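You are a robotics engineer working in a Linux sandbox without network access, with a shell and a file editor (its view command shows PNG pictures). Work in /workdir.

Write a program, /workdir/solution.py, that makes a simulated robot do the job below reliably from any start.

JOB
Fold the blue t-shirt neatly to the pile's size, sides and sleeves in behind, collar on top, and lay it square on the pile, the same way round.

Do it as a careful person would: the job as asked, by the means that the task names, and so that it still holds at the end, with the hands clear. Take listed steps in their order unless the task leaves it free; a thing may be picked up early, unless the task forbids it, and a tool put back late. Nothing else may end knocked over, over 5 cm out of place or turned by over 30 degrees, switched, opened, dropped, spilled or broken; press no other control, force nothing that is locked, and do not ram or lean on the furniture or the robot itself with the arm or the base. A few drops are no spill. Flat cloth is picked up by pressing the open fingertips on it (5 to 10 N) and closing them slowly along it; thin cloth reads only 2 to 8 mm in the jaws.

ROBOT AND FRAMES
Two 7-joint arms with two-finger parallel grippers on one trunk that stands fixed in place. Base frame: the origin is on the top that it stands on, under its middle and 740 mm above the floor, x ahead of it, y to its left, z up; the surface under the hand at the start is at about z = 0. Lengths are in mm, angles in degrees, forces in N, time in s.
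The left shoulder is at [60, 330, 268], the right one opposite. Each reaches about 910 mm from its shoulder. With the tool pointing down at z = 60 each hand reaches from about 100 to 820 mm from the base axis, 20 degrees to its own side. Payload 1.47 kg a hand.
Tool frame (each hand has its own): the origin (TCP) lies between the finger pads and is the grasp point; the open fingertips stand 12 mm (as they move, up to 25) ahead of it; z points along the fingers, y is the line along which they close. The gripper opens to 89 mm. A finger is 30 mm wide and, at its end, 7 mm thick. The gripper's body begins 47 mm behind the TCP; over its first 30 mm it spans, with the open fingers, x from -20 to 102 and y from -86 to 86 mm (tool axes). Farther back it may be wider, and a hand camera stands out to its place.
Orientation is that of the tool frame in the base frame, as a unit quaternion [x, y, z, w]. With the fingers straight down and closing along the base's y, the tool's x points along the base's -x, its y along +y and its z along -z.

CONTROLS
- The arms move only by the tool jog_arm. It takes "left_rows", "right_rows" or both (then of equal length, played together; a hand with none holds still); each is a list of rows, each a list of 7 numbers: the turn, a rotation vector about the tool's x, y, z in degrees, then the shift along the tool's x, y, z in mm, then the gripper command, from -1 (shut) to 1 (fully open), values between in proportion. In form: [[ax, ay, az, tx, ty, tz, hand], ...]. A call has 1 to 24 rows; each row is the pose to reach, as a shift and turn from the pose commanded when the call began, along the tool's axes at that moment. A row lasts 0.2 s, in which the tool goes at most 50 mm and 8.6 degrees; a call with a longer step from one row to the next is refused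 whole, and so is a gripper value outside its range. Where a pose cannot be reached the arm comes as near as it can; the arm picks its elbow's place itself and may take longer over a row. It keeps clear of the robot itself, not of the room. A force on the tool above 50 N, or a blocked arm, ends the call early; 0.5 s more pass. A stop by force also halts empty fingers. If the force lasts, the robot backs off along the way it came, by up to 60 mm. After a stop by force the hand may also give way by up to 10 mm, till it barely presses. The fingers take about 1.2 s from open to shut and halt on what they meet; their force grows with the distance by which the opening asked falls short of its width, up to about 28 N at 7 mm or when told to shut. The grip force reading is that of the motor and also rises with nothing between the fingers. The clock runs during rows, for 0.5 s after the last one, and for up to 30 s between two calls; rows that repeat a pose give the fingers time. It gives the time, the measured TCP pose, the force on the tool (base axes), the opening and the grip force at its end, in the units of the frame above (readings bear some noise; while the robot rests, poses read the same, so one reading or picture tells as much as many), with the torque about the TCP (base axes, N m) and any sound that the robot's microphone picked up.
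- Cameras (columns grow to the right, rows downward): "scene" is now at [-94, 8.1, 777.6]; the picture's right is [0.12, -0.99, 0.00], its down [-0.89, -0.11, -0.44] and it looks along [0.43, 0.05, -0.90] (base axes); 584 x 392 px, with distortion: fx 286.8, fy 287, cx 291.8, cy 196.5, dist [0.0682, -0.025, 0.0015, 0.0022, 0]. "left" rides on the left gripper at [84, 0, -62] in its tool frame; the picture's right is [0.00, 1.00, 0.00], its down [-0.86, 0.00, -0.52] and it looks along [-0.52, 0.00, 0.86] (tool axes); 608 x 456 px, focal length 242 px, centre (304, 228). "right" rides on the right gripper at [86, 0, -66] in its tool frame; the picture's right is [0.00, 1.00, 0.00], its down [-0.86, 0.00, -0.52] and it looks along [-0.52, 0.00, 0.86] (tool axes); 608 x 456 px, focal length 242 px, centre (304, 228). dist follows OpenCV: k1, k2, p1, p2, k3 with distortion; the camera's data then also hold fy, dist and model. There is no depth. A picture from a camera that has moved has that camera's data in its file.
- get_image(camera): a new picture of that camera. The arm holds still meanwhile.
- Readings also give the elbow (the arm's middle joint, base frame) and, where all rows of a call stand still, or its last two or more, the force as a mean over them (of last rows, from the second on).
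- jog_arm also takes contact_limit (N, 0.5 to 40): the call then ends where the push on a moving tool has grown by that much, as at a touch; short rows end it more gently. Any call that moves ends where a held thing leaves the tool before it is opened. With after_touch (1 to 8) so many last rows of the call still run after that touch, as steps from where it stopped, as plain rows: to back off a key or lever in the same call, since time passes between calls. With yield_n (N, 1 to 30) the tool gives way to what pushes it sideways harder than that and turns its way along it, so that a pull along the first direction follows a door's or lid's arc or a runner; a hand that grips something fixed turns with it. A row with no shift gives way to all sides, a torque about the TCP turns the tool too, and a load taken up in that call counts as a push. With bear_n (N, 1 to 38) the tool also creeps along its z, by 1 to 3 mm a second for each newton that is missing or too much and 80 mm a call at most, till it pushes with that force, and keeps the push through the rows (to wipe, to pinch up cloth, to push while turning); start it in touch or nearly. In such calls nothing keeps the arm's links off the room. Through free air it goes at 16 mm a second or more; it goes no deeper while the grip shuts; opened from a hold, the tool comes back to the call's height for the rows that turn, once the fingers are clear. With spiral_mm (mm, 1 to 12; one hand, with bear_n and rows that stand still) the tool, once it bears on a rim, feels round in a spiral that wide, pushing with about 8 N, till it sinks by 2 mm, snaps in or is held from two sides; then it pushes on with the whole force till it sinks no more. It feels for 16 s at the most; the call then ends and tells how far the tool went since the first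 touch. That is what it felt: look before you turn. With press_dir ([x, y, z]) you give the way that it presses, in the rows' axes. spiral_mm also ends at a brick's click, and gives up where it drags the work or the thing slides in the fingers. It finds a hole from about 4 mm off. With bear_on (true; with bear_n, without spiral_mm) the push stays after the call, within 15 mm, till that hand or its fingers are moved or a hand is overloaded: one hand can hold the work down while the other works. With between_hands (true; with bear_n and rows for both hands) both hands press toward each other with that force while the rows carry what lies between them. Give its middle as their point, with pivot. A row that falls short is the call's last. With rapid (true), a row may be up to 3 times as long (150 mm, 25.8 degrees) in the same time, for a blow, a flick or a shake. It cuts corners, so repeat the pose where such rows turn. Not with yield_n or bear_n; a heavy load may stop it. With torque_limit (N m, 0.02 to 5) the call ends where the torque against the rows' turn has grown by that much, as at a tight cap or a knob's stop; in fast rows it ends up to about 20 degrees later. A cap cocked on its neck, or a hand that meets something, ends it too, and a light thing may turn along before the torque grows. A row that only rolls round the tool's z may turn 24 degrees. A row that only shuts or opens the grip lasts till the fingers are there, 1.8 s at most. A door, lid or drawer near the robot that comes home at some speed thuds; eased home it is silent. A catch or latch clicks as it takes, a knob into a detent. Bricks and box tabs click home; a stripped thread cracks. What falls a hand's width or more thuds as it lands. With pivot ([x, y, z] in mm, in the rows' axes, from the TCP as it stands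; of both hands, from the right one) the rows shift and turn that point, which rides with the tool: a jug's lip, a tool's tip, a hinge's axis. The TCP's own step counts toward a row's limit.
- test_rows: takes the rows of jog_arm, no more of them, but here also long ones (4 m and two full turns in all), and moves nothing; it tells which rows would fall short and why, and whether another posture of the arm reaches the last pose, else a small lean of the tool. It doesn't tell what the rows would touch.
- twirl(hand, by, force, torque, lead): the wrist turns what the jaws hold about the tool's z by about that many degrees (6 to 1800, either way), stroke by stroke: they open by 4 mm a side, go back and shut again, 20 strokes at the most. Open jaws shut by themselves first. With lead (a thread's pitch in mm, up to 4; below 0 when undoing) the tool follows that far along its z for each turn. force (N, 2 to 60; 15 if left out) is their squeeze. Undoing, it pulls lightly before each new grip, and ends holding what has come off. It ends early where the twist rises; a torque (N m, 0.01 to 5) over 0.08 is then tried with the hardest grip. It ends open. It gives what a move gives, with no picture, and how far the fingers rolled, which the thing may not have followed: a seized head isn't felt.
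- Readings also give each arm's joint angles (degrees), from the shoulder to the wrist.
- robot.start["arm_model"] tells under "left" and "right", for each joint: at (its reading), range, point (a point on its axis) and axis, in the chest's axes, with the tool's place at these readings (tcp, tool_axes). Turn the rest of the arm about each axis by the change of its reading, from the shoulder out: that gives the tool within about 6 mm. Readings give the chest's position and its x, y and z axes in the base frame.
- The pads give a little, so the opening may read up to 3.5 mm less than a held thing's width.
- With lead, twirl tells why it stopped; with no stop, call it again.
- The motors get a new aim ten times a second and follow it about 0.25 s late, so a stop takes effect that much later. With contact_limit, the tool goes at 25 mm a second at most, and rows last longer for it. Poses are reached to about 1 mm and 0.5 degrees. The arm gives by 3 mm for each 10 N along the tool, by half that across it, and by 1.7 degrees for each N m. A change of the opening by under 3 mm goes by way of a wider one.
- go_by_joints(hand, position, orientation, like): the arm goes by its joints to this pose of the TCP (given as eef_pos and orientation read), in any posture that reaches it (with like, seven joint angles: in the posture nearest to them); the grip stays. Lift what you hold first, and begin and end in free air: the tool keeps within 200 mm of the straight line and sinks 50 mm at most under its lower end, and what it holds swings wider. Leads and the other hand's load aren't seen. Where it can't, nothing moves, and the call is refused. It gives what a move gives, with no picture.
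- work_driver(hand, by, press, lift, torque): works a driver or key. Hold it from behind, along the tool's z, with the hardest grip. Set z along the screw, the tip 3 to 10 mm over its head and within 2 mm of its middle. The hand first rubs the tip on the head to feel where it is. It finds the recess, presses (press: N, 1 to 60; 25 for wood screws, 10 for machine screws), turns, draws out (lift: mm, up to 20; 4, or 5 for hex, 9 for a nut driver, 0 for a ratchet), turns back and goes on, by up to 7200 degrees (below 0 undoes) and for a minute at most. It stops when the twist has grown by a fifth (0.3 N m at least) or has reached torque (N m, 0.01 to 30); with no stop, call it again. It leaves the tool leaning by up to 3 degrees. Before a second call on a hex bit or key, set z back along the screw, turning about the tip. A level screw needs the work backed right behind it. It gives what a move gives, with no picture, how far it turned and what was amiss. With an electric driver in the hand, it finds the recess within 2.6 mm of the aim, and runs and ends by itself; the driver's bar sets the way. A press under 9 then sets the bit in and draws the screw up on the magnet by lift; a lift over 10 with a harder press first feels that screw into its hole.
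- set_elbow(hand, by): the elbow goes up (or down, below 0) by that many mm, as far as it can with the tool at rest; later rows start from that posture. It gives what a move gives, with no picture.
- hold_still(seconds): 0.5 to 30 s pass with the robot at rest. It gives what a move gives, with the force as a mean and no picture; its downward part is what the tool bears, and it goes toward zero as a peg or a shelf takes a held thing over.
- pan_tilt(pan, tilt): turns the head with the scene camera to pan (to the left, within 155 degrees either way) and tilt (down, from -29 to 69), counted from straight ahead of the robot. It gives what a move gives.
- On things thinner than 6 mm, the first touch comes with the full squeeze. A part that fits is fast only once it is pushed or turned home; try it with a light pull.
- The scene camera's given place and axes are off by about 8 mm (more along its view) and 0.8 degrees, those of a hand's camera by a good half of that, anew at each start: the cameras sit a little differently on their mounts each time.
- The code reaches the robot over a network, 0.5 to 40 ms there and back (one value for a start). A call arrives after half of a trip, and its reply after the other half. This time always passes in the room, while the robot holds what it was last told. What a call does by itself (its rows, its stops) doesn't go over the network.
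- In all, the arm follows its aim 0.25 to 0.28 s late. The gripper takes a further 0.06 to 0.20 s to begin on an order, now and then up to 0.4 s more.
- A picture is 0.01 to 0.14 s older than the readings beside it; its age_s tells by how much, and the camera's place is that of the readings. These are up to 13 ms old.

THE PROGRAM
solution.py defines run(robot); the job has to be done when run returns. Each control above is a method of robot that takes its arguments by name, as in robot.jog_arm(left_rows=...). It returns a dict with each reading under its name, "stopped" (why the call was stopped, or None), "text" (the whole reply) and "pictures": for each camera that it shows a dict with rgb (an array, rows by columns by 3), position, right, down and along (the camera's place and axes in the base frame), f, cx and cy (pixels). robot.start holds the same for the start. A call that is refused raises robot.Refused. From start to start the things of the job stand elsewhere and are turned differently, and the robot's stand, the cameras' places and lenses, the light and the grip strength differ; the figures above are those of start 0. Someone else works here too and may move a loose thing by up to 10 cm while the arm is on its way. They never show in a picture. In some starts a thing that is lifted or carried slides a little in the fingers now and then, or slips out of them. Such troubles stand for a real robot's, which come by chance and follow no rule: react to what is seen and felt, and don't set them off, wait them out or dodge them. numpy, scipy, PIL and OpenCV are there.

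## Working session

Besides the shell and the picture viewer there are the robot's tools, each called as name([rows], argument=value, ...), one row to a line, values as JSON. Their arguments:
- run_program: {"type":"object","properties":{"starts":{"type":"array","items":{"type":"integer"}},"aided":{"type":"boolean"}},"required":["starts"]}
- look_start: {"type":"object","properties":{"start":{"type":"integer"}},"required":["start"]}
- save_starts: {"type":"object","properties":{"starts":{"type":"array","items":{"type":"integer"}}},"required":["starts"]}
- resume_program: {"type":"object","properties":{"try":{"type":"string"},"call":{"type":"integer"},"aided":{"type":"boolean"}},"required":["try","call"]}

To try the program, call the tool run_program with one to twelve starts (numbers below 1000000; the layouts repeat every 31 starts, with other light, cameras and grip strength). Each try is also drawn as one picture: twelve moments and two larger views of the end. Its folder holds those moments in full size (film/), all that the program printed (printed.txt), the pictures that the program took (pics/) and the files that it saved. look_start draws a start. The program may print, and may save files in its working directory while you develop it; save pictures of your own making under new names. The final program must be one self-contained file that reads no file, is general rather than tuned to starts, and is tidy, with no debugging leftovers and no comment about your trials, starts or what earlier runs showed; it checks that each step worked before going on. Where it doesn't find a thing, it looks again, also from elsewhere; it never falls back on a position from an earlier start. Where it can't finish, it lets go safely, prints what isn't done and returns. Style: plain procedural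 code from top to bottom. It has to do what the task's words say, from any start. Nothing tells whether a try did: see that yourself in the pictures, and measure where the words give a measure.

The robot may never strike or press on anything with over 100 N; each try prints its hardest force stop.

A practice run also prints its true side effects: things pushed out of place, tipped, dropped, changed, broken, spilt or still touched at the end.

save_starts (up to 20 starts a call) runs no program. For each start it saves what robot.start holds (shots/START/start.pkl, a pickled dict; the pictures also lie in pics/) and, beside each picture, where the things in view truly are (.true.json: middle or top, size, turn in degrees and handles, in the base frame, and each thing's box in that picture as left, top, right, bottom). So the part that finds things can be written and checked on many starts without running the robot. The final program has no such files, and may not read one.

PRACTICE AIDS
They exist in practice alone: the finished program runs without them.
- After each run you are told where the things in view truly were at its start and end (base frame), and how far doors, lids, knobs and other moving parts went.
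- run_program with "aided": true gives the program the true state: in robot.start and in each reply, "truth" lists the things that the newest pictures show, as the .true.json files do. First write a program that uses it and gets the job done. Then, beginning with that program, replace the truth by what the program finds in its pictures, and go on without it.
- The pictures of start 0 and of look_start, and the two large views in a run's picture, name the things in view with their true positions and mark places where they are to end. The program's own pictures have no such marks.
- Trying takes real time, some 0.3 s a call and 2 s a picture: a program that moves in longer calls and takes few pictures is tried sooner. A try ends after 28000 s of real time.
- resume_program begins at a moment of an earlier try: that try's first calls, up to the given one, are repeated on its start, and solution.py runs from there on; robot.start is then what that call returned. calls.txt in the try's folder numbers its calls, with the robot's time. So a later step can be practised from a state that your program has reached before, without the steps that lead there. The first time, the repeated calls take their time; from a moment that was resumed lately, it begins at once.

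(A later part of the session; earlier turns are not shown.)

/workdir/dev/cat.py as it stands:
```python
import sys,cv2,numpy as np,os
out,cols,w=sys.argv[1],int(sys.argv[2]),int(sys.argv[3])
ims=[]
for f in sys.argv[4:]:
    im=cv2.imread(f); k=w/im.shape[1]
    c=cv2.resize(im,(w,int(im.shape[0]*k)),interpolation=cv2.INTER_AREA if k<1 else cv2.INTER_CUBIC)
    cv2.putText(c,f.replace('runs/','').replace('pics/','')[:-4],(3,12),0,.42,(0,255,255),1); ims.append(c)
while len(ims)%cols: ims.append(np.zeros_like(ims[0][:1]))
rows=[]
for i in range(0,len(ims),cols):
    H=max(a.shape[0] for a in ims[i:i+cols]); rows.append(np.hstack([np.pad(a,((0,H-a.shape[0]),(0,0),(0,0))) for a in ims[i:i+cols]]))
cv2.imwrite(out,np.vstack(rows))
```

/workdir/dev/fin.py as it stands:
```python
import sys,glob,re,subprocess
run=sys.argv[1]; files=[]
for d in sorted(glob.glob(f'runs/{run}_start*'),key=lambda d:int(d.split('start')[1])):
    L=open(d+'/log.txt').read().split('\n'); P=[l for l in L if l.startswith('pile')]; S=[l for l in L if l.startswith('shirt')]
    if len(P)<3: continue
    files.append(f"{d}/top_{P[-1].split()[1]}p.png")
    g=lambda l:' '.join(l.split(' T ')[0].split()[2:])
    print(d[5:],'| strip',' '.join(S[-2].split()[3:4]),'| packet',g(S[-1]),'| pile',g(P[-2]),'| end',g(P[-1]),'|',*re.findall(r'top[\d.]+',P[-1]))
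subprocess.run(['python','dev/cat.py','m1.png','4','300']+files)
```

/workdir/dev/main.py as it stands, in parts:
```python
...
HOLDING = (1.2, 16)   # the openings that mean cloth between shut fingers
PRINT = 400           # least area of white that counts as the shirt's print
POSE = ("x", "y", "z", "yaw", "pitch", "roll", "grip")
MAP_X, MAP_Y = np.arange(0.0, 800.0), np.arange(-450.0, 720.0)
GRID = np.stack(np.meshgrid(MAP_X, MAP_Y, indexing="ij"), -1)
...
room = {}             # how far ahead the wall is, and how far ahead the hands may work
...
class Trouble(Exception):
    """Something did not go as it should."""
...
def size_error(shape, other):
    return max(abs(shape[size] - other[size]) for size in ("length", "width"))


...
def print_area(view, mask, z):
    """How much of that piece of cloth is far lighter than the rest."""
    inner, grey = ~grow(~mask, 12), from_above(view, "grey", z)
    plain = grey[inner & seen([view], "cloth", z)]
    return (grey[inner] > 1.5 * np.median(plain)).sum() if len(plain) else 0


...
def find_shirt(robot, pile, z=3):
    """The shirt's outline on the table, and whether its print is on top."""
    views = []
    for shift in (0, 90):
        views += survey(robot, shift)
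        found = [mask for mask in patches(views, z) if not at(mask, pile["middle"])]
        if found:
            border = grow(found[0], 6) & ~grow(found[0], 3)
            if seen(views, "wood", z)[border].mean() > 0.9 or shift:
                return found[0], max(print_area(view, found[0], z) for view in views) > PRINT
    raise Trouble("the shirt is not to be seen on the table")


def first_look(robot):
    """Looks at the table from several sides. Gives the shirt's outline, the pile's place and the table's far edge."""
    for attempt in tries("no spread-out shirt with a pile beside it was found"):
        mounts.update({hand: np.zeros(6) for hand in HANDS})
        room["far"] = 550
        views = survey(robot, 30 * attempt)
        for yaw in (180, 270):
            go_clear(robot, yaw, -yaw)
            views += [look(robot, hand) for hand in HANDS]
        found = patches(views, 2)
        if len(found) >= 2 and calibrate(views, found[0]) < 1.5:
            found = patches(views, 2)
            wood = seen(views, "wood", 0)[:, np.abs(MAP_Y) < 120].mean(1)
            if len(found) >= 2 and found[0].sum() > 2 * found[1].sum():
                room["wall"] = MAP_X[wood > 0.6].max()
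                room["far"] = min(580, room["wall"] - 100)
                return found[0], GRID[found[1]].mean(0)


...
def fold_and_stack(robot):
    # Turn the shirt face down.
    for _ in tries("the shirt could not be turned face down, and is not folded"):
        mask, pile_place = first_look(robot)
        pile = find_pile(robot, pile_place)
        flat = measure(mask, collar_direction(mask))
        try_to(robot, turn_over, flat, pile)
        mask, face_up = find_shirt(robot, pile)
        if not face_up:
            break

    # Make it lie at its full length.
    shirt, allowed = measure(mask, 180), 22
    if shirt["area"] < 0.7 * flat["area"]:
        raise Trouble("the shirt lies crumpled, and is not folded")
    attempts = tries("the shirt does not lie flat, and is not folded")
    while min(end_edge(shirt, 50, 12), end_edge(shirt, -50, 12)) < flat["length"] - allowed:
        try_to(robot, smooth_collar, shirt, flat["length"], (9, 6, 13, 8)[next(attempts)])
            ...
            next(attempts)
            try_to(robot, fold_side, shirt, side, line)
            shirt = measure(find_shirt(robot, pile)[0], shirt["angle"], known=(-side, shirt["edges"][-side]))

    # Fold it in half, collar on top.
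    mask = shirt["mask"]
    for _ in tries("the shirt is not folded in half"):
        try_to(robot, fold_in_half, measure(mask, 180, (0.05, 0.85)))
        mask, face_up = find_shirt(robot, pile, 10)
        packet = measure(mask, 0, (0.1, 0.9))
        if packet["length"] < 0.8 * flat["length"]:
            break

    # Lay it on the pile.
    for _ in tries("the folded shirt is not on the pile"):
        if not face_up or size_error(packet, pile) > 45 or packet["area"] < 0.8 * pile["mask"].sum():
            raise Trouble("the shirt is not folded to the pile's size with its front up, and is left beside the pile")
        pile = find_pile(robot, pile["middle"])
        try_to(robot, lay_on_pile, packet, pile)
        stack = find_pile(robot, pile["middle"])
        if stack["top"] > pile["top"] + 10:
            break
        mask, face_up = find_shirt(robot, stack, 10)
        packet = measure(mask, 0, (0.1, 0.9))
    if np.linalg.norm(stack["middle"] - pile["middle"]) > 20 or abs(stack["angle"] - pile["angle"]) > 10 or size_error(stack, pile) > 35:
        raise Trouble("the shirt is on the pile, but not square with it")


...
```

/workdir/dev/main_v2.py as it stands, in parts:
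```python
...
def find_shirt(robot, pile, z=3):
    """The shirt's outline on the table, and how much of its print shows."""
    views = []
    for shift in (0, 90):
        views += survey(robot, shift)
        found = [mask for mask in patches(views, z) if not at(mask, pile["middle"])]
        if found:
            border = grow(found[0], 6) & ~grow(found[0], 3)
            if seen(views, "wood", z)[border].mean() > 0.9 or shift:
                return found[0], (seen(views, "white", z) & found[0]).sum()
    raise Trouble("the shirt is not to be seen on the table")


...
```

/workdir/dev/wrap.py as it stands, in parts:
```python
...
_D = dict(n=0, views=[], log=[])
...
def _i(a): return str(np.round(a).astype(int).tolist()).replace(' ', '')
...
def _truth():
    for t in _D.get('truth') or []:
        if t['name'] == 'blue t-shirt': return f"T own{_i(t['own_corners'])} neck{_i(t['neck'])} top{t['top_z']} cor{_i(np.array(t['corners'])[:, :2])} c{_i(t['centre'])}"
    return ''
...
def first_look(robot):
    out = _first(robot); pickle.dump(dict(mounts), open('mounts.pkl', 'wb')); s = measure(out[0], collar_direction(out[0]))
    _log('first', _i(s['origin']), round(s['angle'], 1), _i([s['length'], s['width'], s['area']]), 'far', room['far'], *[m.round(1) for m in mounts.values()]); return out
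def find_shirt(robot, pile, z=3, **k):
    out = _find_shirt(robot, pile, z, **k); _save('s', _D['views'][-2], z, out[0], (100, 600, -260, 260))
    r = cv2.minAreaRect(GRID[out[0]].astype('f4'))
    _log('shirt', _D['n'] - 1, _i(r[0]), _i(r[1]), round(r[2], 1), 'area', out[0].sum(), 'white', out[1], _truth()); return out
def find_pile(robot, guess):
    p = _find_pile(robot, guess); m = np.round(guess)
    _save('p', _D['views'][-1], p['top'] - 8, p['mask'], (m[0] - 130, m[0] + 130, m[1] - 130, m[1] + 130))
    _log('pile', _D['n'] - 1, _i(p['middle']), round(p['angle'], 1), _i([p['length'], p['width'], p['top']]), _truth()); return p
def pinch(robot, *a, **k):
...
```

run_program(starts=[0,1,2,3,4,5], aided=true)

```text
start 0: the program ran to its end; ended at 315 s after 170 calls; force stops 0; side effects: none; picture: runs/038_start0/film.png
truly, at the start (base frame, mm): blue t-shirt middle [307.0, -30.0, 2.0], its own corners (two of the hem, then the upper outer ends) [[95.0, 112.0, 2.0], [109.0, -189.0, 2.0], [418.0, -255.0, 3.0], [398.0, 205.0, 3.0]], the middle of its top edge [487.0, -22.0, 2.0], 100% lying open; folded blue t-shirt middle [287.0, 383.0, 51.0], turned -90.0 degrees; folded blue t-shirt middle [282.0, 384.0, 30.0], turned -89.0 degrees; folded blue t-shirt middle [288.0, 378.0, 10.0], turned -91.0 degrees
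truly, at the end (base frame, mm): blue t-shirt middle [276.0, 378.0, 74.0], its own corners (two of the hem, then the upper outer ends) [[357.0, 465.0, 71.0], [342.0, 334.0, 70.0], [270.0, 378.0, 66.0], [293.0, 381.0, 81.0]], the middle of its top edge [371.0, 360.0, 64.0], 30% lying open; folded blue t-shirt middle [287.0, 383.0, 51.0], turned -90.0 degrees; folded blue t-shirt middle [282.0, 384.0, 30.0], turned -89.0 degrees; folded blue t-shirt middle [288.0, 378.0, 10.0], turned -91.0 degrees
Trouble in fold_side: injected slip
The shirt is folded and lies on the pile.

start 1: the program ran to its end; ended at 314 s after 170 calls; force stops 0; side effects: none; picture: runs/038_start1/film.png
truly, at the start (base frame, mm): blue t-shirt middle [316.0, -35.0, 2.0], its own corners (two of the hem, then the upper outer ends) [[94.0, 89.0, 2.0], [131.0, -210.0, 3.0], [444.0, -251.0, 3.0], [387.0, 205.0, 3.0]], the middle of its top edge [495.0, -13.0, 2.0], 100% lying open; folded blue t-shirt middle [287.0, 383.0, 51.0], turned -90.0 degrees; folded blue t-shirt middle [282.0, 384.0, 30.0], turned -89.0 degrees; folded blue t-shirt middle [288.0, 378.0, 10.0], turned -91.0 degrees
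truly, at the end (base frame, mm): blue t-shirt middle [278.0, 384.0, 74.0], its own corners (two of the hem, then the upper outer ends) [[353.0, 436.0, 72.0], [349.0, 343.0, 70.0], [302.0, 423.0, 66.0], [291.0, 349.0, 73.0]], the middle of its top edge [370.0, 383.0, 63.0], 27% lying open; folded blue t-shirt middle [287.0, 383.0, 51.0], turned -90.0 degrees; folded blue t-shirt middle [282.0, 384.0, 30.0], turned -89.0 degrees; folded blue t-shirt middle [288.0, 378.0, 10.0], turned -91.0 degrees
Trouble in fold_side: injected slip
The shirt is folded and lies on the pile.

start 2: the program ran to its end; ended at 300 s after 156 calls; force stops 0; side effects: none; picture: runs/038_start2/film.png
truly, at the start (base frame, mm): blue t-shirt middle [260.0, -2.0, 2.0], its own corners (two of the hem, then the upper outer ends) [[52.0, 145.0, 2.0], [58.0, -156.0, 2.0], [365.0, -230.0, 3.0], [357.0, 230.0, 3.0]], the middle of its top edge [440.0, 1.0, 2.0], 100% lying open; folded blue t-shirt middle [287.0, 383.0, 51.0], turned -90.0 degrees; folded blue t-shirt middle [282.0, 384.0, 30.0], turned -89.0 degrees; folded blue t-shirt middle [288.0, 378.0, 10.0], turned -91.0 degrees
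truly, at the end (base frame, mm): blue t-shirt middle [281.0, 377.0, 76.0], its own corners (two of the hem, then the upper outer ends) [[365.0, 429.0, 67.0], [347.0, 332.0, 74.0], [228.0, 390.0, 75.0], [310.0, 330.0, 75.0]], the middle of its top edge [328.0, 391.0, 94.0], 24% lying open; folded blue t-shirt middle [287.0, 383.0, 51.0], turned -90.0 degrees; folded blue t-shirt middle [282.0, 384.0, 30.0], turned -89.0 degrees; folded blue t-shirt middle [288.0, 378.0, 10.0], turned -91.0 degrees
Trouble in fold_in_half: injected slip
The shirt is folded and lies on the pile.

start 3: the program ran to its end; ended at 303 s after 170 calls; force stops 0; side effects: none; picture: runs/038_start3/film.png
truly, at the start (base frame, mm): blue t-shirt middle [328.0, -22.0, 2.0], its own corners (two of the hem, then the upper outer ends) [[153.0, 163.0, 2.0], [99.0, -133.0, 2.0], [385.0, -266.0, 3.0], [469.0, 186.0, 3.0]], the middle of its top edge [505.0, -54.0, 2.0], 100% lying open; folded blue t-shirt middle [287.0, 383.0, 51.0], turned -90.0 degrees; folded blue t-shirt middle [282.0, 384.0, 30.0], turned -89.0 degrees; folded blue t-shirt middle [288.0, 378.0, 10.0], turned -91.0 degrees
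truly, at the end (base frame, mm): blue t-shirt middle [275.0, 387.0, 75.0], its own corners (two of the hem, then the upper outer ends) [[330.0, 440.0, 69.0], [348.0, 336.0, 69.0], [290.0, 425.0, 66.0], [293.0, 357.0, 74.0]], the middle of its top edge [361.0, 398.0, 65.0], 27% lying open; folded blue t-shirt middle [287.0, 383.0, 51.0], turned -90.0 degrees; folded blue t-shirt middle [282.0, 384.0, 30.0], turned -89.0 degrees; folded blue t-shirt middle [288.0, 378.0, 10.0], turned -91.0 degrees
Trouble in lay_on_pile: injected slip
The shirt is folded and lies on the pile.

start 4: the program ran to its end; ended at 80 s after 50 calls; force stops 0; side effects: none; picture: runs/038_start4/film.png
truly, at the start (base frame, mm): blue t-shirt middle [254.0, -27.0, 2.0], its own corners (two of the hem, then the upper outer ends) [[35.0, 103.0, 2.0], [65.0, -196.0, 2.0], [377.0, -246.0, 3.0], [332.0, 212.0, 3.0]], the middle of its top edge [433.0, -9.0, 2.0], 100% lying open; folded blue t-shirt middle [287.0, 383.0, 51.0], turned -90.0 degrees; folded blue t-shirt middle [282.0, 384.0, 30.0], turned -89.0 degrees; folded blue t-shirt middle [288.0, 378.0, 10.0], turned -91.0 degrees
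truly, at the end (base frame, mm): blue t-shirt middle [274.0, 5.0, 8.0], its own corners (two of the hem, then the upper outer ends) [[74.0, 116.0, 2.0], [140.0, -178.0, 2.0], [355.0, -188.0, 1.0], [308.0, 198.0, 1.0]], the middle of its top edge [352.0, 43.0, 4.0], 71% lying open; folded blue t-shirt middle [287.0, 383.0, 51.0], turned -90.0 degrees; folded blue t-shirt middle [282.0, 384.0, 30.0], turned -89.0 degrees; folded blue t-shirt middle [288.0, 378.0, 10.0], turned -91.0 degrees
Trouble in turn_over: injected slip
Not done: the shirt lies crumpled, and is not folded

start 5: the program ran to its end; ended at 327 s after 169 calls; force stops 0; side effects: none; picture: runs/038_start5/film.png
truly, at the start (base frame, mm): blue t-shirt middle [323.0, -63.0, 2.0], its own corners (two of the hem, then the upper outer ends) [[100.0, 60.0, 2.0], [139.0, -239.0, 3.0], [452.0, -279.0, 3.0], [394.0, 178.0, 3.0]], the middle of its top edge [501.0, -41.0, 2.0], 100% lying open; folded blue t-shirt middle [287.0, 383.0, 51.0], turned -90.0 degrees; folded blue t-shirt middle [282.0, 384.0, 30.0], turned -89.0 degrees; folded blue t-shirt middle [288.0, 378.0, 10.0], turned -91.0 degrees
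truly, at the end (base frame, mm): blue t-shirt middle [278.0, 384.0, 75.0], its own corners (two of the hem, then the upper outer ends) [[345.0, 419.0, 69.0], [349.0, 349.0, 70.0], [282.0, 418.0, 66.0], [301.0, 354.0, 73.0]], the middle of its top edge [370.0, 385.0, 63.0], 26% lying open; folded blue t-shirt middle [287.0, 383.0, 51.0], turned -90.0 degrees; folded blue t-shirt middle [282.0, 384.0, 30.0], turned -89.0 degrees; folded blue t-shirt middle [288.0, 378.0, 10.0], turned -91.0 degrees
Trouble in fold_in_half: injected slip
The shirt is folded and lies on the pile.
```

```bash
cd /workdir && python dev/fin.py 038 | cut -c1-200; python dev/cat.py m2.png 5 300 runs/038_start4/top_1s.png runs/038_start2/top_[3-6]s.png; python dev/cat.py m3.png 1 1200 m1.png m2.png
```

```text
038_start0 | strip [188,386] | packet [470,14] [208,195] 90.0 area 35753 white True | pile [284,383] 0.0 [191,173,56] | end [284,382] 0.0 [185,199,86] | top98.0
038_start1 | strip [186,386] | packet [470,4] [192,191] 90.0 area 33414 white True | pile [286,384] -0.7 [190,174,56] | end [284,388] 1.3 [188,187,84] | top99.0
038_start2 | strip [192,369] | packet [476,-5] [199,167] 89.2 area 29928 white True | pile [286,383] 0.7 [191,174,56] | end [285,380] -1.1 [177,184,90] | top118.0
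038_start3 | strip [195,196] | packet [478,3] [197,189] 2.7 area 32654 white True | pile [288,383] 0.0 [191,174,56] | end [284,390] 5.2 [188,186,92] | top102.0
038_start5 | strip [384,176] | packet [458,12] [194,181] 3.1 area 31349 white True | pile [286,384] 0.0 [192,175,56] | end [286,382] -3.8 [180,176,90] | top102.0
```

View /workdir/m3.png

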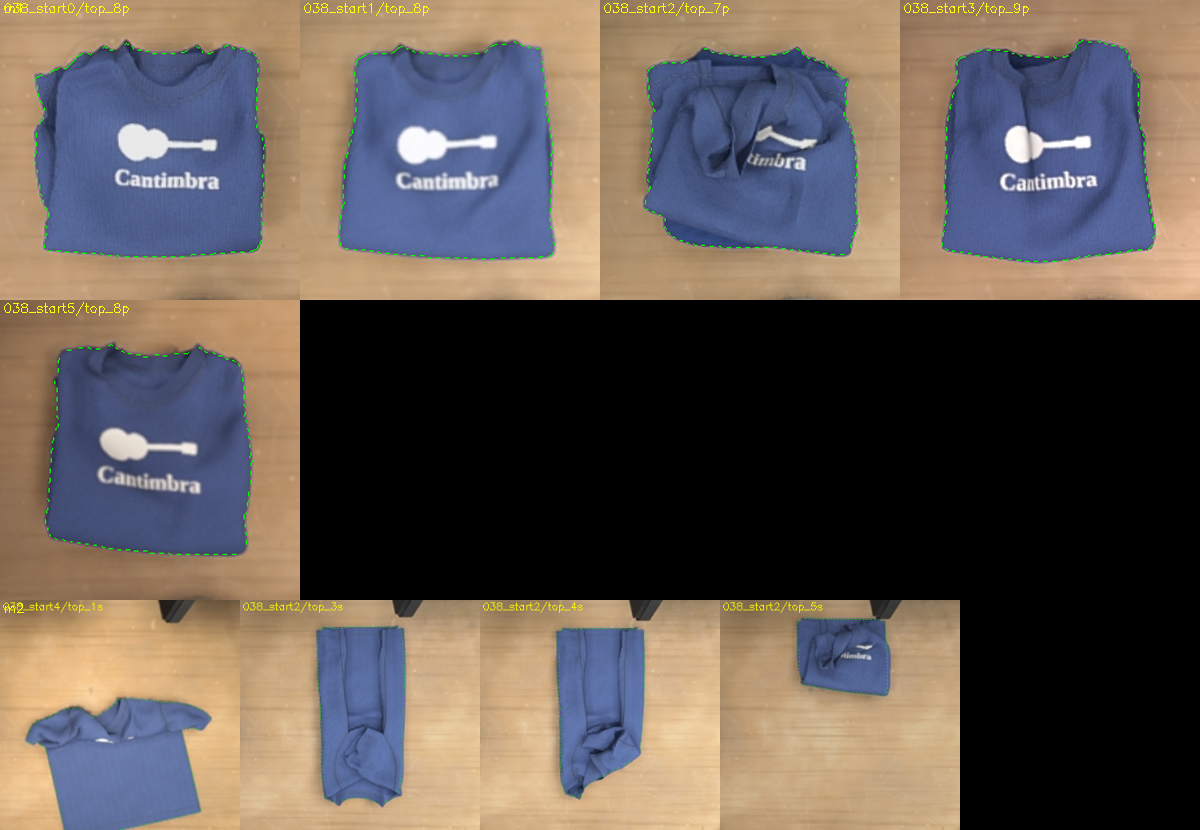

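```bash
cd /workdir && python - <<'EOF'
s=open('dev/wrap.py').read()
s=s.replace("'far', room['far'],","'far', room['far'], 'print', [print_area(v, out[0], 2) for v in _D['views'][-6:]],")
s=s.replace("'white', out[1], _truth())","'white', out[1], [print_area(v, out[0], z) for v in _D['views'][-2:]], _truth())")
s=s.replace("_i([p['length'], p['width'], p['top']]), _truth())","_i([p['length'], p['width'], p['top']]), 'print', print_area(_D['views'][-1], p['mask'], p['top']), _truth())")
open('dev/wrap.py','w').write(s)
EOF
cat dev/main.py dev/wrap.py > solution.py && python -c "import ast;ast.parse(open('solution.py').read())"; cat dev/fin.py
```

```text
import sys,glob,re,subprocess
run=sys.argv[1]; files=[]
for d in sorted(glob.glob(f'runs/{run}_start*'),key=lambda d:int(d.split('start')[1])):
    L=open(d+'/log.txt').read().split('\n'); P=[l for l in L if l.startswith('pile')]; S=[l for l in L if l.startswith('shirt')]
    if len(P)<3: continue
    files.append(f"{d}/top_{P[-1].split()[1]}p.png")
    g=lambda l:' '.join(l.split(' T ')[0].split()[2:])
    print(d[5:],'| strip',' '.join(S[-2].split()[3:4]),'| packet',g(S[-1]),'| pile',g(P[-2]),'| end',g(P[-1]),'|',*re.findall(r'top[\d.]+',P[-1]))
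subprocess.run(['python','dev/cat.py','m1.png','4','300']+files)
```

run_program(starts=[100,101,102,103,104,105,106,107,108,109,110,111])

```text
start 100: the program ran to its end; ended at 282 s after 148 calls; force stops 0; side effects: none; picture: runs/039_start100/film.png
truly, at the start (base frame, mm): blue t-shirt middle [315.0, 63.0, 2.0], its own corners (two of the hem, then the upper outer ends) [[83.0, 169.0, 2.0], [145.0, -126.0, 2.0], [460.0, -142.0, 3.0], [367.0, 309.0, 3.0]], the middle of its top edge [491.0, 99.0, 2.0], 100% lying open; folded blue t-shirt middle [287.0, 483.0, 51.0], turned -90.0 degrees; folded blue t-shirt middle [282.0, 484.0, 30.0], turned -89.0 degrees; folded blue t-shirt middle [288.0, 478.0, 10.0], turned -91.0 degrees
truly, at the end (base frame, mm): blue t-shirt middle [277.0, 486.0, 74.0], its own corners (two of the hem, then the upper outer ends) [[351.0, 526.0, 70.0], [347.0, 434.0, 69.0], [281.0, 520.0, 69.0], [297.0, 443.0, 73.0]], the middle of its top edge [375.0, 479.0, 64.0], 27% lying open; folded blue t-shirt middle [287.0, 483.0, 51.0], turned -90.0 degrees; folded blue t-shirt middle [282.0, 484.0, 30.0], turned -89.0 degrees; folded blue t-shirt middle [288.0, 478.0, 10.0], turned -91.0 degrees
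The shirt is folded and lies on the pile.

start 101: the program ran to its end; ended at 282 s after 147 calls; force stops 0; side effects: none; picture: runs/039_start101/film.png
truly, at the start (base frame, mm): blue t-shirt middle [251.0, -33.0, 2.0], its own corners (two of the hem, then the upper outer ends) [[74.0, 150.0, 2.0], [23.0, -146.0, 3.0], [311.0, -277.0, 3.0], [389.0, 177.0, 3.0]], the middle of its top edge [428.0, -63.0, 2.0], 100% lying open; folded blue t-shirt middle [287.0, 383.0, 51.0], turned -90.0 degrees; folded blue t-shirt middle [282.0, 384.0, 30.0], turned -89.0 degrees; folded blue t-shirt middle [288.0, 378.0, 10.0], turned -91.0 degrees
truly, at the end (base frame, mm): blue t-shirt middle [275.0, 382.0, 76.0], its own corners (two of the hem, then the upper outer ends) [[347.0, 401.0, 73.0], [341.0, 344.0, 70.0], [301.0, 407.0, 70.0], [276.0, 356.0, 72.0]], the middle of its top edge [364.0, 388.0, 63.0], 26% lying open; folded blue t-shirt middle [287.0, 383.0, 51.0], turned -90.0 degrees; folded blue t-shirt middle [282.0, 384.0, 30.0], turned -89.0 degrees; folded blue t-shirt middle [288.0, 378.0, 10.0], turned -91.0 degrees
The shirt is folded and lies on the pile.

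start 102: the program ran to its end; ended at 282 s after 148 calls; force stops 0; side effects: none; picture: runs/039_start102/film.png
truly, at the start (base frame, mm): blue t-shirt middle [334.0, -50.0, 2.0], its own corners (two of the hem, then the upper outer ends) [[123.0, 93.0, 2.0], [135.0, -208.0, 2.0], [443.0, -276.0, 3.0], [426.0, 184.0, 3.0]], the middle of its top edge [514.0, -43.0, 2.0], 100% lying open; folded blue t-shirt middle [287.0, 383.0, 51.0], turned -90.0 degrees; folded blue t-shirt middle [282.0, 384.0, 30.0], turned -89.0 degrees; folded blue t-shirt middle [288.0, 378.0, 10.0], turned -91.0 degrees
truly, at the end (base frame, mm): blue t-shirt middle [277.0, 383.0, 75.0], its own corners (two of the hem, then the upper outer ends) [[356.0, 431.0, 71.0], [339.0, 338.0, 70.0], [300.0, 419.0, 73.0], [294.0, 347.0, 78.0]], the middle of its top edge [374.0, 381.0, 66.0], 28% lying open; folded blue t-shirt middle [287.0, 383.0, 51.0], turned -90.0 degrees; folded blue t-shirt middle [282.0, 384.0, 30.0], turned -89.0 degrees; folded blue t-shirt middle [288.0, 378.0, 10.0], turned -91.0 degrees
The shirt is folded and lies on the pile.

start 103: the program ran to its end; ended at 291 s after 148 calls; force stops 0; side effects: none; picture: runs/039_start103/film.png
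truly, at the start (base frame, mm): blue t-shirt middle [260.0, 80.0, 2.0], its own corners (two of the hem, then the upper outer ends) [[60.0, 237.0, 2.0], [50.0, -63.0, 3.0], [353.0, -154.0, 3.0], [369.0, 306.0, 3.0]], the middle of its top edge [440.0, 74.0, 2.0], 100% lying open; folded blue t-shirt middle [287.0, 483.0, 51.0], turned -90.0 degrees; folded blue t-shirt middle [288.0, 478.0, 10.0], turned -91.0 degrees
truly, at the end (base frame, mm): blue t-shirt middle [276.0, 482.0, 76.0], its own corners (two of the hem, then the upper outer ends) [[348.0, 512.0, 70.0], [349.0, 453.0, 70.0], [297.0, 513.0, 69.0], [295.0, 446.0, 74.0]], the middle of its top edge [373.0, 486.0, 63.0], 26% lying open; folded blue t-shirt middle [288.0, 481.0, 51.0], turned -90.0 degrees; folded blue t-shirt middle [282.0, 481.0, 30.0], turned -89.0 degrees; folded blue t-shirt middle [289.0, 477.0, 10.0], turned -92.0 degrees
The shirt is folded and lies on the pile.

start 104: the program ran to its end; ended at 280 s after 148 calls; force stops 0; side effects: none; picture: runs/039_start104/film.png
truly, at the start (base frame, mm): blue t-shirt middle [315.0, -101.0, 2.0], its own corners (two of the hem, then the upper outer ends) [[121.0, 63.0, 2.0], [100.0, -237.0, 2.0], [399.0, -338.0, 3.0], [432.0, 121.0, 3.0]], the middle of its top edge [494.0, -114.0, 2.0], 100% lying open; folded blue t-shirt middle [287.0, 333.0, 51.0], turned -90.0 degrees; folded blue t-shirt middle [282.0, 334.0, 30.0], turned -89.0 degrees; folded blue t-shirt middle [288.0, 328.0, 10.0], turned -91.0 degrees
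truly, at the end (base frame, mm): blue t-shirt middle [276.0, 331.0, 76.0], its own corners (two of the hem, then the upper outer ends) [[348.0, 365.0, 69.0], [340.0, 303.0, 70.0], [287.0, 367.0, 73.0], [296.0, 293.0, 79.0]], the middle of its top edge [371.0, 337.0, 63.0], 26% lying open; folded blue t-shirt middle [287.0, 333.0, 51.0], turned -90.0 degrees; folded blue t-shirt middle [282.0, 334.0, 30.0], turned -89.0 degrees; folded blue t-shirt middle [288.0, 328.0, 10.0], turned -91.0 degrees
The shirt is folded and lies on the pile.

start 105: the program ran to its end; ended at 277 s after 148 calls; force stops 0; side effects: none; picture: runs/039_start105/film.png
truly, at the start (base frame, mm): blue t-shirt middle [296.0, -57.0, 2.0], its own corners (two of the hem, then the upper outer ends) [[84.0, 84.0, 2.0], [98.0, -217.0, 3.0], [407.0, -282.0, 3.0], [386.0, 178.0, 3.0]], the middle of its top edge [476.0, -48.0, 2.0], 100% lying open; folded blue t-shirt middle [287.0, 383.0, 51.0], turned -90.0 degrees; folded blue t-shirt middle [282.0, 384.0, 30.0], turned -89.0 degrees; folded blue t-shirt middle [288.0, 378.0, 10.0], turned -91.0 degrees
truly, at the end (base frame, mm): blue t-shirt middle [277.0, 384.0, 75.0], its own corners (two of the hem, then the upper outer ends) [[348.0, 434.0, 69.0], [347.0, 351.0, 71.0], [289.0, 422.0, 66.0], [298.0, 349.0, 73.0]], the middle of its top edge [372.0, 384.0, 63.0], 27% lying open; folded blue t-shirt middle [287.0, 383.0, 51.0], turned -90.0 degrees; folded blue t-shirt middle [282.0, 384.0, 30.0], turned -89.0 degrees; folded blue t-shirt middle [288.0, 378.0, 10.0], turned -91.0 degrees
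The shirt is folded and lies on the pile.

start 106: the program ran to its end; ended at 280 s after 148 calls; force stops 0; side effects: none; picture: runs/039_start106/film.png
truly, at the start (base frame, mm): blue t-shirt middle [316.0, -51.0, 2.0], its own corners (two of the hem, then the upper outer ends) [[128.0, 120.0, 2.0], [96.0, -179.0, 2.0], [392.0, -291.0, 3.0], [441.0, 167.0, 3.0]], the middle of its top edge [495.0, -71.0, 2.0], 100% lying open; folded blue t-shirt middle [287.0, 383.0, 51.0], turned -90.0 degrees; folded blue t-shirt middle [282.0, 384.0, 30.0], turned -89.0 degrees; folded blue t-shirt middle [288.0, 378.0, 10.0], turned -91.0 degrees
truly, at the end (base frame, mm): blue t-shirt middle [276.0, 383.0, 76.0], its own corners (two of the hem, then the upper outer ends) [[350.0, 416.0, 69.0], [343.0, 351.0, 69.0], [289.0, 409.0, 73.0], [299.0, 350.0, 75.0]], the middle of its top edge [367.0, 379.0, 63.0], 25% lying open; folded blue t-shirt middle [287.0, 383.0, 51.0], turned -90.0 degrees; folded blue t-shirt middle [282.0, 384.0, 30.0], turned -89.0 degrees; folded blue t-shirt middle [288.0, 378.0, 10.0], turned -91.0 degrees
The shirt is folded and lies on the pile.

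start 107: the program ran to its end; ended at 287 s after 148 calls; force stops 0; side effects: none; picture: runs/039_start107/film.png
truly, at the start (base frame, mm): blue t-shirt middle [283.0, -14.0, 2.0], its own corners (two of the hem, then the upper outer ends) [[49.0, 88.0, 2.0], [116.0, -206.0, 3.0], [432.0, -216.0, 3.0], [330.0, 233.0, 3.0]], the middle of its top edge [458.0, 26.0, 2.0], 100% lying open; folded blue t-shirt middle [287.0, 433.0, 51.0], turned -90.0 degrees; folded blue t-shirt middle [282.0, 434.0, 30.0], turned -89.0 degrees; folded blue t-shirt middle [288.0, 428.0, 10.0], turned -91.0 degrees
truly, at the end (base frame, mm): blue t-shirt middle [275.0, 433.0, 74.0], its own corners (two of the hem, then the upper outer ends) [[343.0, 480.0, 69.0], [343.0, 400.0, 69.0], [289.0, 458.0, 66.0], [295.0, 397.0, 76.0]], the middle of its top edge [370.0, 435.0, 63.0], 27% lying open; folded blue t-shirt middle [287.0, 433.0, 51.0], turned -90.0 degrees; folded blue t-shirt middle [282.0, 434.0, 30.0], turned -89.0 degrees; folded blue t-shirt middle [288.0, 428.0, 10.0], turned -91.0 degrees
The shirt is folded and lies on the pile.

start 108: the program ran to its end; ended at 282 s after 148 calls; force stops 0; side effects: none; picture: runs/039_start108/film.png
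truly, at the start (base frame, mm): blue t-shirt middle [293.0, -29.0, 2.0], its own corners (two of the hem, then the upper outer ends) [[114.0, 152.0, 2.0], [67.0, -145.0, 2.0], [356.0, -272.0, 3.0], [428.0, 183.0, 3.0]], the middle of its top edge [471.0, -57.0, 2.0], 100% lying open; folded blue t-shirt middle [287.0, 383.0, 51.0], turned -90.0 degrees; folded blue t-shirt middle [282.0, 384.0, 30.0], turned -89.0 degrees; folded blue t-shirt middle [288.0, 378.0, 10.0], turned -91.0 degrees
truly, at the end (base frame, mm): blue t-shirt middle [279.0, 387.0, 76.0], its own corners (two of the hem, then the upper outer ends) [[348.0, 419.0, 71.0], [347.0, 342.0, 69.0], [287.0, 410.0, 66.0], [297.0, 344.0, 75.0]], the middle of its top edge [372.0, 396.0, 63.0], 26% lying open; folded blue t-shirt middle [287.0, 383.0, 51.0], turned -90.0 degrees; folded blue t-shirt middle [282.0, 384.0, 30.0], turned -89.0 degrees; folded blue t-shirt middle [288.0, 378.0, 10.0], turned -91.0 degrees
The shirt is folded and lies on the pile.

start 109: the program ran to its end; ended at 244 s after 134 calls; force stops 0; side effects: none; picture: runs/039_start109/film.png
truly, at the start (base frame, mm): blue t-shirt middle [301.0, -21.0, 2.0], its own corners (two of the hem, then the upper outer ends) [[59.0, 55.0, 2.0], [156.0, -230.0, 2.0], [471.0, -207.0, 3.0], [323.0, 229.0, 3.0]], the middle of its top edge [472.0, 37.0, 2.0], 100% lying open; folded blue t-shirt middle [287.0, 433.0, 51.0], turned -90.0 degrees; folded blue t-shirt middle [282.0, 434.0, 30.0], turned -89.0 degrees; folded blue t-shirt middle [288.0, 428.0, 10.0], turned -91.0 degrees
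truly, at the end (base frame, mm): blue t-shirt middle [274.0, 433.0, 75.0], its own corners (two of the hem, then the upper outer ends) [[349.0, 465.0, 71.0], [344.0, 400.0, 71.0], [291.0, 457.0, 70.0], [293.0, 399.0, 74.0]], the middle of its top edge [366.0, 439.0, 65.0], 26% lying open; folded blue t-shirt middle [287.0, 433.0, 51.0], turned -90.0 degrees; folded blue t-shirt middle [282.0, 433.0, 30.0], turned -89.0 degrees; folded blue t-shirt middle [288.0, 428.0, 10.0], turned -91.0 degrees
The shirt is folded and lies on the pile.

start 110: the program ran to its end; ended at 310 s after 161 calls; force stops 0; side effects: none; picture: runs/039_start110/film.png
truly, at the start (base frame, mm): blue t-shirt middle [306.0, 59.0, 2.0], its own corners (two of the hem, then the upper outer ends) [[68.0, 147.0, 2.0], [151.0, -142.0, 2.0], [467.0, -134.0, 3.0], [340.0, 308.0, 3.0]], the middle of its top edge [480.0, 109.0, 2.0], 100% lying open; folded blue t-shirt middle [287.0, 483.0, 51.0], turned -90.0 degrees; folded blue t-shirt middle [282.0, 484.0, 30.0], turned -89.0 degrees; folded blue t-shirt middle [288.0, 478.0, 10.0], turned -91.0 degrees
truly, at the end (base frame, mm): blue t-shirt middle [273.0, 481.0, 74.0], its own corners (two of the hem, then the upper outer ends) [[348.0, 519.0, 71.0], [324.0, 455.0, 66.0], [286.0, 504.0, 73.0], [305.0, 459.0, 74.0]], the middle of its top edge [360.0, 477.0, 64.0], 28% lying open; folded blue t-shirt middle [287.0, 483.0, 51.0], turned -90.0 degrees; folded blue t-shirt middle [282.0, 483.0, 30.0], turned -89.0 degrees; folded blue t-shirt middle [288.0, 478.0, 10.0], turned -91.0 degrees
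The shirt is folded and lies on the pile.

start 111: the program ran to its end; ended at 279 s after 147 calls; force stops 0; side effects: none; picture: runs/039_start111/film.png
truly, at the start (base frame, mm): blue t-shirt middle [269.0, -26.0, 2.0], its own corners (two of the hem, then the upper outer ends) [[113.0, 174.0, 2.0], [31.0, -115.0, 2.0], [304.0, -275.0, 3.0], [429.0, 168.0, 3.0]], the middle of its top edge [443.0, -75.0, 2.0], 100% lying open; folded blue t-shirt middle [287.0, 383.0, 51.0], turned -90.0 degrees; folded blue t-shirt middle [282.0, 384.0, 30.0], turned -89.0 degrees; folded blue t-shirt middle [288.0, 378.0, 10.0], turned -91.0 degrees
truly, at the end (base frame, mm): blue t-shirt middle [275.0, 391.0, 74.0], its own corners (two of the hem, then the upper outer ends) [[346.0, 434.0, 71.0], [359.0, 318.0, 72.0], [289.0, 421.0, 74.0], [288.0, 360.0, 70.0]], the middle of its top edge [364.0, 397.0, 63.0], 28% lying open; folded blue t-shirt middle [287.0, 383.0, 51.0], turned -90.0 degrees; folded blue t-shirt middle [282.0, 384.0, 30.0], turned -89.0 degrees; folded blue t-shirt middle [288.0, 378.0, 10.0], turned -91.0 degrees
The shirt is folded and lies on the pile.
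```

```bash
cd /workdir && python dev/fin.py 039 | cut -c1-220; grep -h '^first' runs/039_*/log.txt | sed 's/.*print//' | cut -c1-120 | sed 's/np.int64//g' | cut -d']' -f1; grep -c STOP runs/039_*/log.txt
```

```text
039_start100 | strip [390,186] | packet [462,-6] [195,193] 1.5 area 33980 white True [np.int64(2350), np.int64(2604)] | pile [285,484] 0.0 [192,173,54] print 2894 | end [287,491] 0.0 [190,184,84] print 2021 |
039_start101 | strip [388,174] | packet [465,-1] [190,175] 3.2 area 30450 white True [np.int64(2300), np.int64(2471)] | pile [285,383] 0.0 [190,173,54] print 2863 | end [284,384] 0.0 [191,177,84] print 2105 |
039_start102 | strip [393,180] | packet [470,16] [199,186] 5.2 area 33283 white True [np.int64(2369), np.int64(2359)] | pile [287,386] 0.0 [190,173,58] print 2818 | end [289,386] -0.6 [195,181,88] print 2164 |
039_start103 | strip [388,173] | packet [469,3] [196,181] 0.6 area 31710 white True [np.int64(2530), np.int64(2549)] | pile [286,484] 0.0 [191,174,54] print 2920 | end [286,485] 2.0 [184,171,88] print 2225 |
039_start104 | strip [395,174] | packet [472,-42] [183,195] 90.0 area 32175 white True [np.int64(2099), np.int64(2182)] | pile [286,334] 0.0 [192,174,56] print 2829 | end [287,332] 0.0 [186,177,94] print 2032 |
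039_start105 | strip [181,386] | packet [466,-5] [185,194] 88.5 area 32987 white True [np.int64(2093), np.int64(2328)] | pile [285,383] 0.0 [190,172,56] print 2817 | end [286,385] 2.5 [184,187,88] print 1859 |
039_start106 | strip [178,385] | packet [469,-3] [188,184] 2.5 area 31998 white True [np.int64(2580), np.int64(2709)] | pile [285,383] 0.6 [191,173,58] print 2844 | end [283,385] 0.7 [182,181,92] print 2162 |
039_start107 | strip [180,383] | packet [463,6] [185,192] 87.6 area 32003 white True [np.int64(2167), np.int64(2300)] | pile [285,432] 1.3 [190,174,54] print 2876 | end [281,437] 3.6 [190,180,82] print 2102 |
039_start108 | strip [390,178] | packet [471,-4] [196,187] 2.6 area 32670 white True [np.int64(2493), np.int64(2429)] | pile [286,383] 0.0 [190,174,56] print 2880 | end [289,389] 0.9 [178,180,92] print 2062 |
039_start109 | strip [178,386] | packet [464,-3] [182,187] 87.2 area 31586 white True [np.int64(2251), np.int64(2250)] | pile [285,433] 0.7 [192,174,54] print 2880 | end [282,433] 0.0 [183,180,86] print 2048 |
039_start110 | strip [375,185] | packet [471,15] [188,190] 7.0 area 32748 white True [np.int64(2250), np.int64(2500)] | pile [285,483] 0.7 [192,173,54] print 2870 | end [283,480] -1.8 [192,196,80] print 2132 |
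039_start111 | strip [183,384] | packet [469,-6] [190,203] 0.0 area 34314 white True [np.int64(2411), np.int64(2617)] | pile [286,384] 0.7 [192,173,54] print 2922 | end [284,388] 0.0 [191,185,84] print 2173 |
 [(2443), (2631), (2382), (2602), (2454), (2782)
 [(2404), (2404), (2440), (2397), (2559), (2395)
 [(2430), (2421), (2413), (2390), (2503), (2431)
 [(2553), (2647), (2557), (2592), (2585), (2718)
 [(2538), (2506), (2486), (2486), (2492), (2508)
 [(2326), (2382), (2278), (2357), (2317), (2421)
 [(2438), (2468), (2439), (2469), (2502), (2528)
 [(2290), (2545), (2379), (2552), (2461), (2644)
 [(2724), (2634), (2604), (2562), (2741), (2658)
 [(2802), (2622), (2592), (2535), (2724), (2695)
 [(1986), (2506), (2179), (2659), (2250), (2934)
 [(2232), (2219), (2363), (2369), (2369), (2394)
runs/039_start100/log.txt:0
runs/039_start101/log.txt:0
runs/039_start102/log.txt:0
runs/039_start103/log.txt:0
runs/039_start104/log.txt:0
runs/039_start105/log.txt:0
runs/039_start106/log.txt:0
runs/039_start107/log.txt:0
runs/039_start108/log.txt:0
runs/039_start109/log.txt:0
runs/039_start110/log.txt:1
runs/039_start111/log.txt:0
```

View /workdir/m1.png

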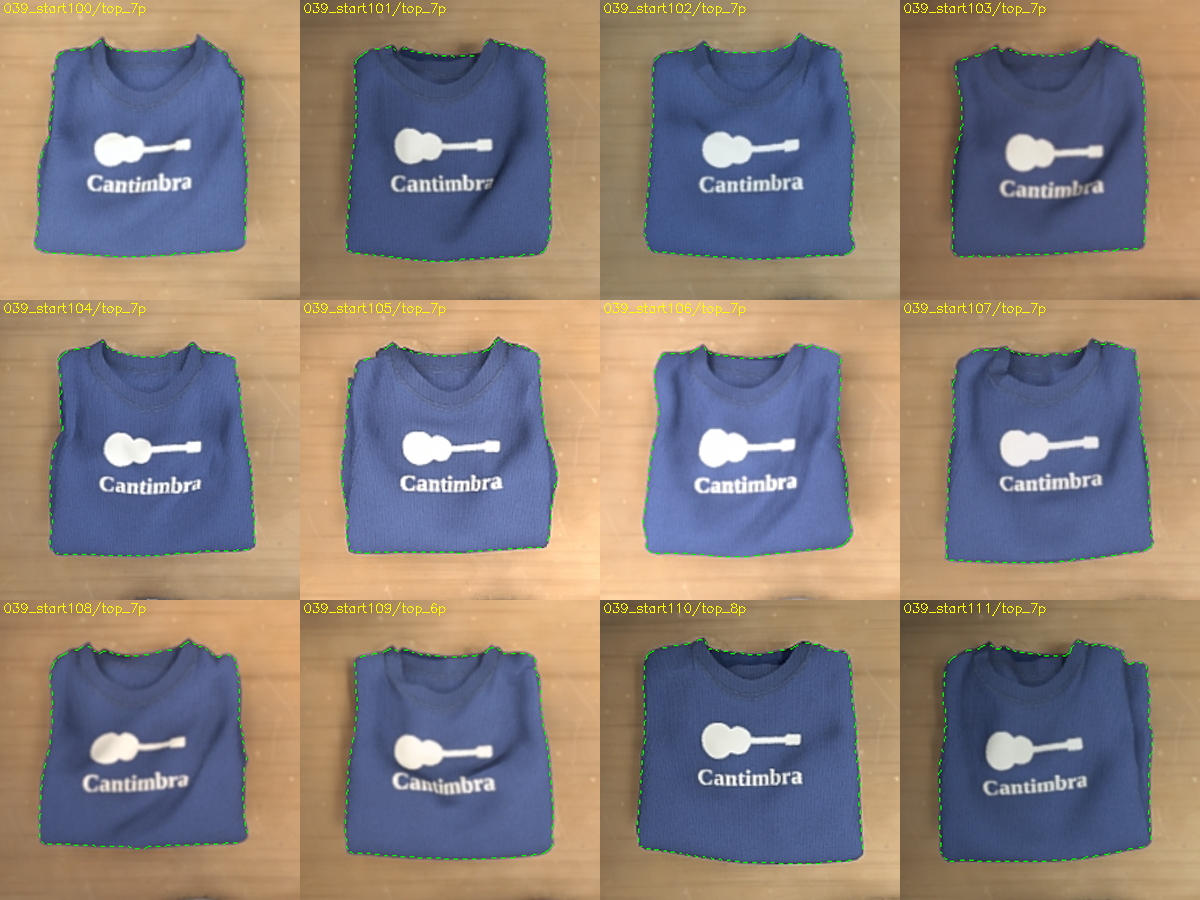

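```bash
cd /workdir && cp dev/main.py dev/main_v6.py && python - <<'EOF'
s=open('dev/main.py').read()
def rep(a,b):
    global s
    assert s.count(a)==1,(s.count(a),a)
    s=s.replace(a,b)

rep('PRINT = 400           # least area of white that counts as the shirt\'s print\n','')
rep('''"""The shirt's outline on the table, and whether its print is on top."""''','''"""The shirt's outline on the table, and how much of its print shows."""''')
rep('''max(print_area(view, found[0], z) for view in views) > PRINT''','''max(print_area(view, found[0], z) for view in views)''')
rep('''"""Looks at the table from several sides. Gives the shirt's outline, the pile's place and the table's far edge."""''',
    '''"""Looks at the table from several sides and finds its far edge.

    Gives the shirt's outline, the area of its print and the pile's place.
    """''')
rep('''                return found[0], GRID[found[1]].mean(0)''',
    '''                return found[0], np.median([print_area(view, found[0], 2) for view in views]), GRID[found[1]].mean(0)''')
rep('''        mask, pile_place = first_look(robot)''','''        mask, whole_print, pile_place = first_look(robot)''')
rep('''        mask, face_up = find_shirt(robot, pile)
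        if not face_up:
            break''','''        mask, print_shown = find_shirt(robot, pile)
        if print_shown <= 0.2 * whole_print:
            break''')
rep('''        mask, face_up = find_shirt(robot, pile, 10)''','''        mask, print_shown = find_shirt(robot, pile, 10)''')
rep('''        mask, face_up = find_shirt(robot, stack, 10)''','''        mask, print_shown = find_shirt(robot, stack, 10)''')
rep('''        if not face_up or size_error(packet, pile) > 45 or packet["area"] < 0.8 * pile["mask"].sum():
            raise Trouble("the shirt is not folded to the pile's size with its front up, and is left beside the pile")''',
'''        if print_shown < 0.6 * whole_print or size_error(packet, pile) > 45 or packet["area"] < 0.8 * pile["mask"].sum():
            raise Trouble("the shirt is not neatly folded to the pile's size, and is left beside the pile")''')
rep('''    if np.linalg.norm(stack["middle"] - pile["middle"]) > 20 or abs(stack["angle"] - pile["angle"]) > 10 or size_error(stack, pile) > 35:
''','''    offset, turn = np.linalg.norm(stack["middle"] - pile["middle"]), abs(stack["angle"] - pile["angle"])
    if offset > 20 or turn > 10 or size_error(stack, pile) > 35:
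''')
open('dev/main.py','w').write(s)
EOF
awk 'length>124 {print FILENAME": "FNR": "length": "$0}' dev/main.py
```

```text
dev/main.py: 148: 131:     move(robot, {hand: [to(z=max(aim[hand][2], 130)), to((400, s * max(s * aim[hand][1], 200)), z=260, pitch=0, roll=0, grip=OPEN)]
dev/main.py: 432: 125:             return dict(middle=np.array(middle), angle=angle - 90 * quarters, length=length, width=width, top=top, mask=mask)
dev/main.py: 482: 128:             row = np.argmin(sum(np.linalg.norm((np.array(track) - aim[hand])[:, :3], axis=1) for hand, track in tracks.items()))
dev/main.py: 492: 126:     for way in (lambda hand: [to(grip=max(aim[hand][6], 40)), to(), to(), to()], lambda hand: [to(z=max(aim[hand][2], 150))]):
dev/main.py: 520: 126:     carry(robot, {hand: [to(spot(shirt, v - 30, u * s), z=95), to((far - 220, middle + u * s), z=v - 30, yaw=90 * s, pitch=0),
dev/main.py: 527: 140:     stroke = {hand: [np.array([end - back, middle + (u - inward) * s]) for back, inward in ((42, 5), (80, 15))] for hand, s in SIDE.items()}
dev/main.py: 528: 128:     move(robot, {hand: [to(grip=50), to(first, z=11, pitch=lean(hand, first)), to(last, z=19, pitch=lean(hand, last)), to(z=55),
dev/main.py: 556: 130:     carry(robot, {hand: arch(starts[hand], ends[hand], 0.7 * (u - line), 21) for hand, (_, u, _) in holds.items()}, lay_back=True)
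dev/main.py: 557: 138:     move(robot, {hand: [to(grip=36), to(), to(ends[hand] - wipe * outward, z=25), to(z=130)] for hand, (_, _, wipe) in holds.items()}, 20)
dev/main.py: 571: 126:     carry(robot, {hand: [dict(point, pitch=0, roll=0) for point in arch(starts[hand], ends[hand], 90, 20)] for hand in HANDS},
dev/main.py: 584: 130:     roll = {"left": -18, "right": np.interp(np.linalg.norm(spot(place, v, u["right"]) - ARM_BASE["right"]), [640, 800], [18, 35])}
dev/main.py: 588: 128:         carry(robot, {hand: [to(spot(place, 90, u[hand]), z=max(top + v + 55, 230), yaw=place["angle"] + yaw[hand], pitch=pitch,
dev/main.py: 594: 127:     carry(robot, {hand: [to(spot(packet, v - back, u[hand]), z=z) for back, z in ((10, 60), (60, 150), (110, 200), (130, 250))]
dev/main.py: 603: 138:     carry(robot, {hand: [to(spot(place, along, u[hand]), z=top + z, pitch=part * pitch) for along, z, part in way] for hand in HANDS}, 15)
dev/main.py: 604: 126:     move(robot, {hand: [to(spot(place, v, u[hand] + 15 * s), grip=40), to(), to(spot(place, v, u[hand] + 30 * s), z=top + 70),
```

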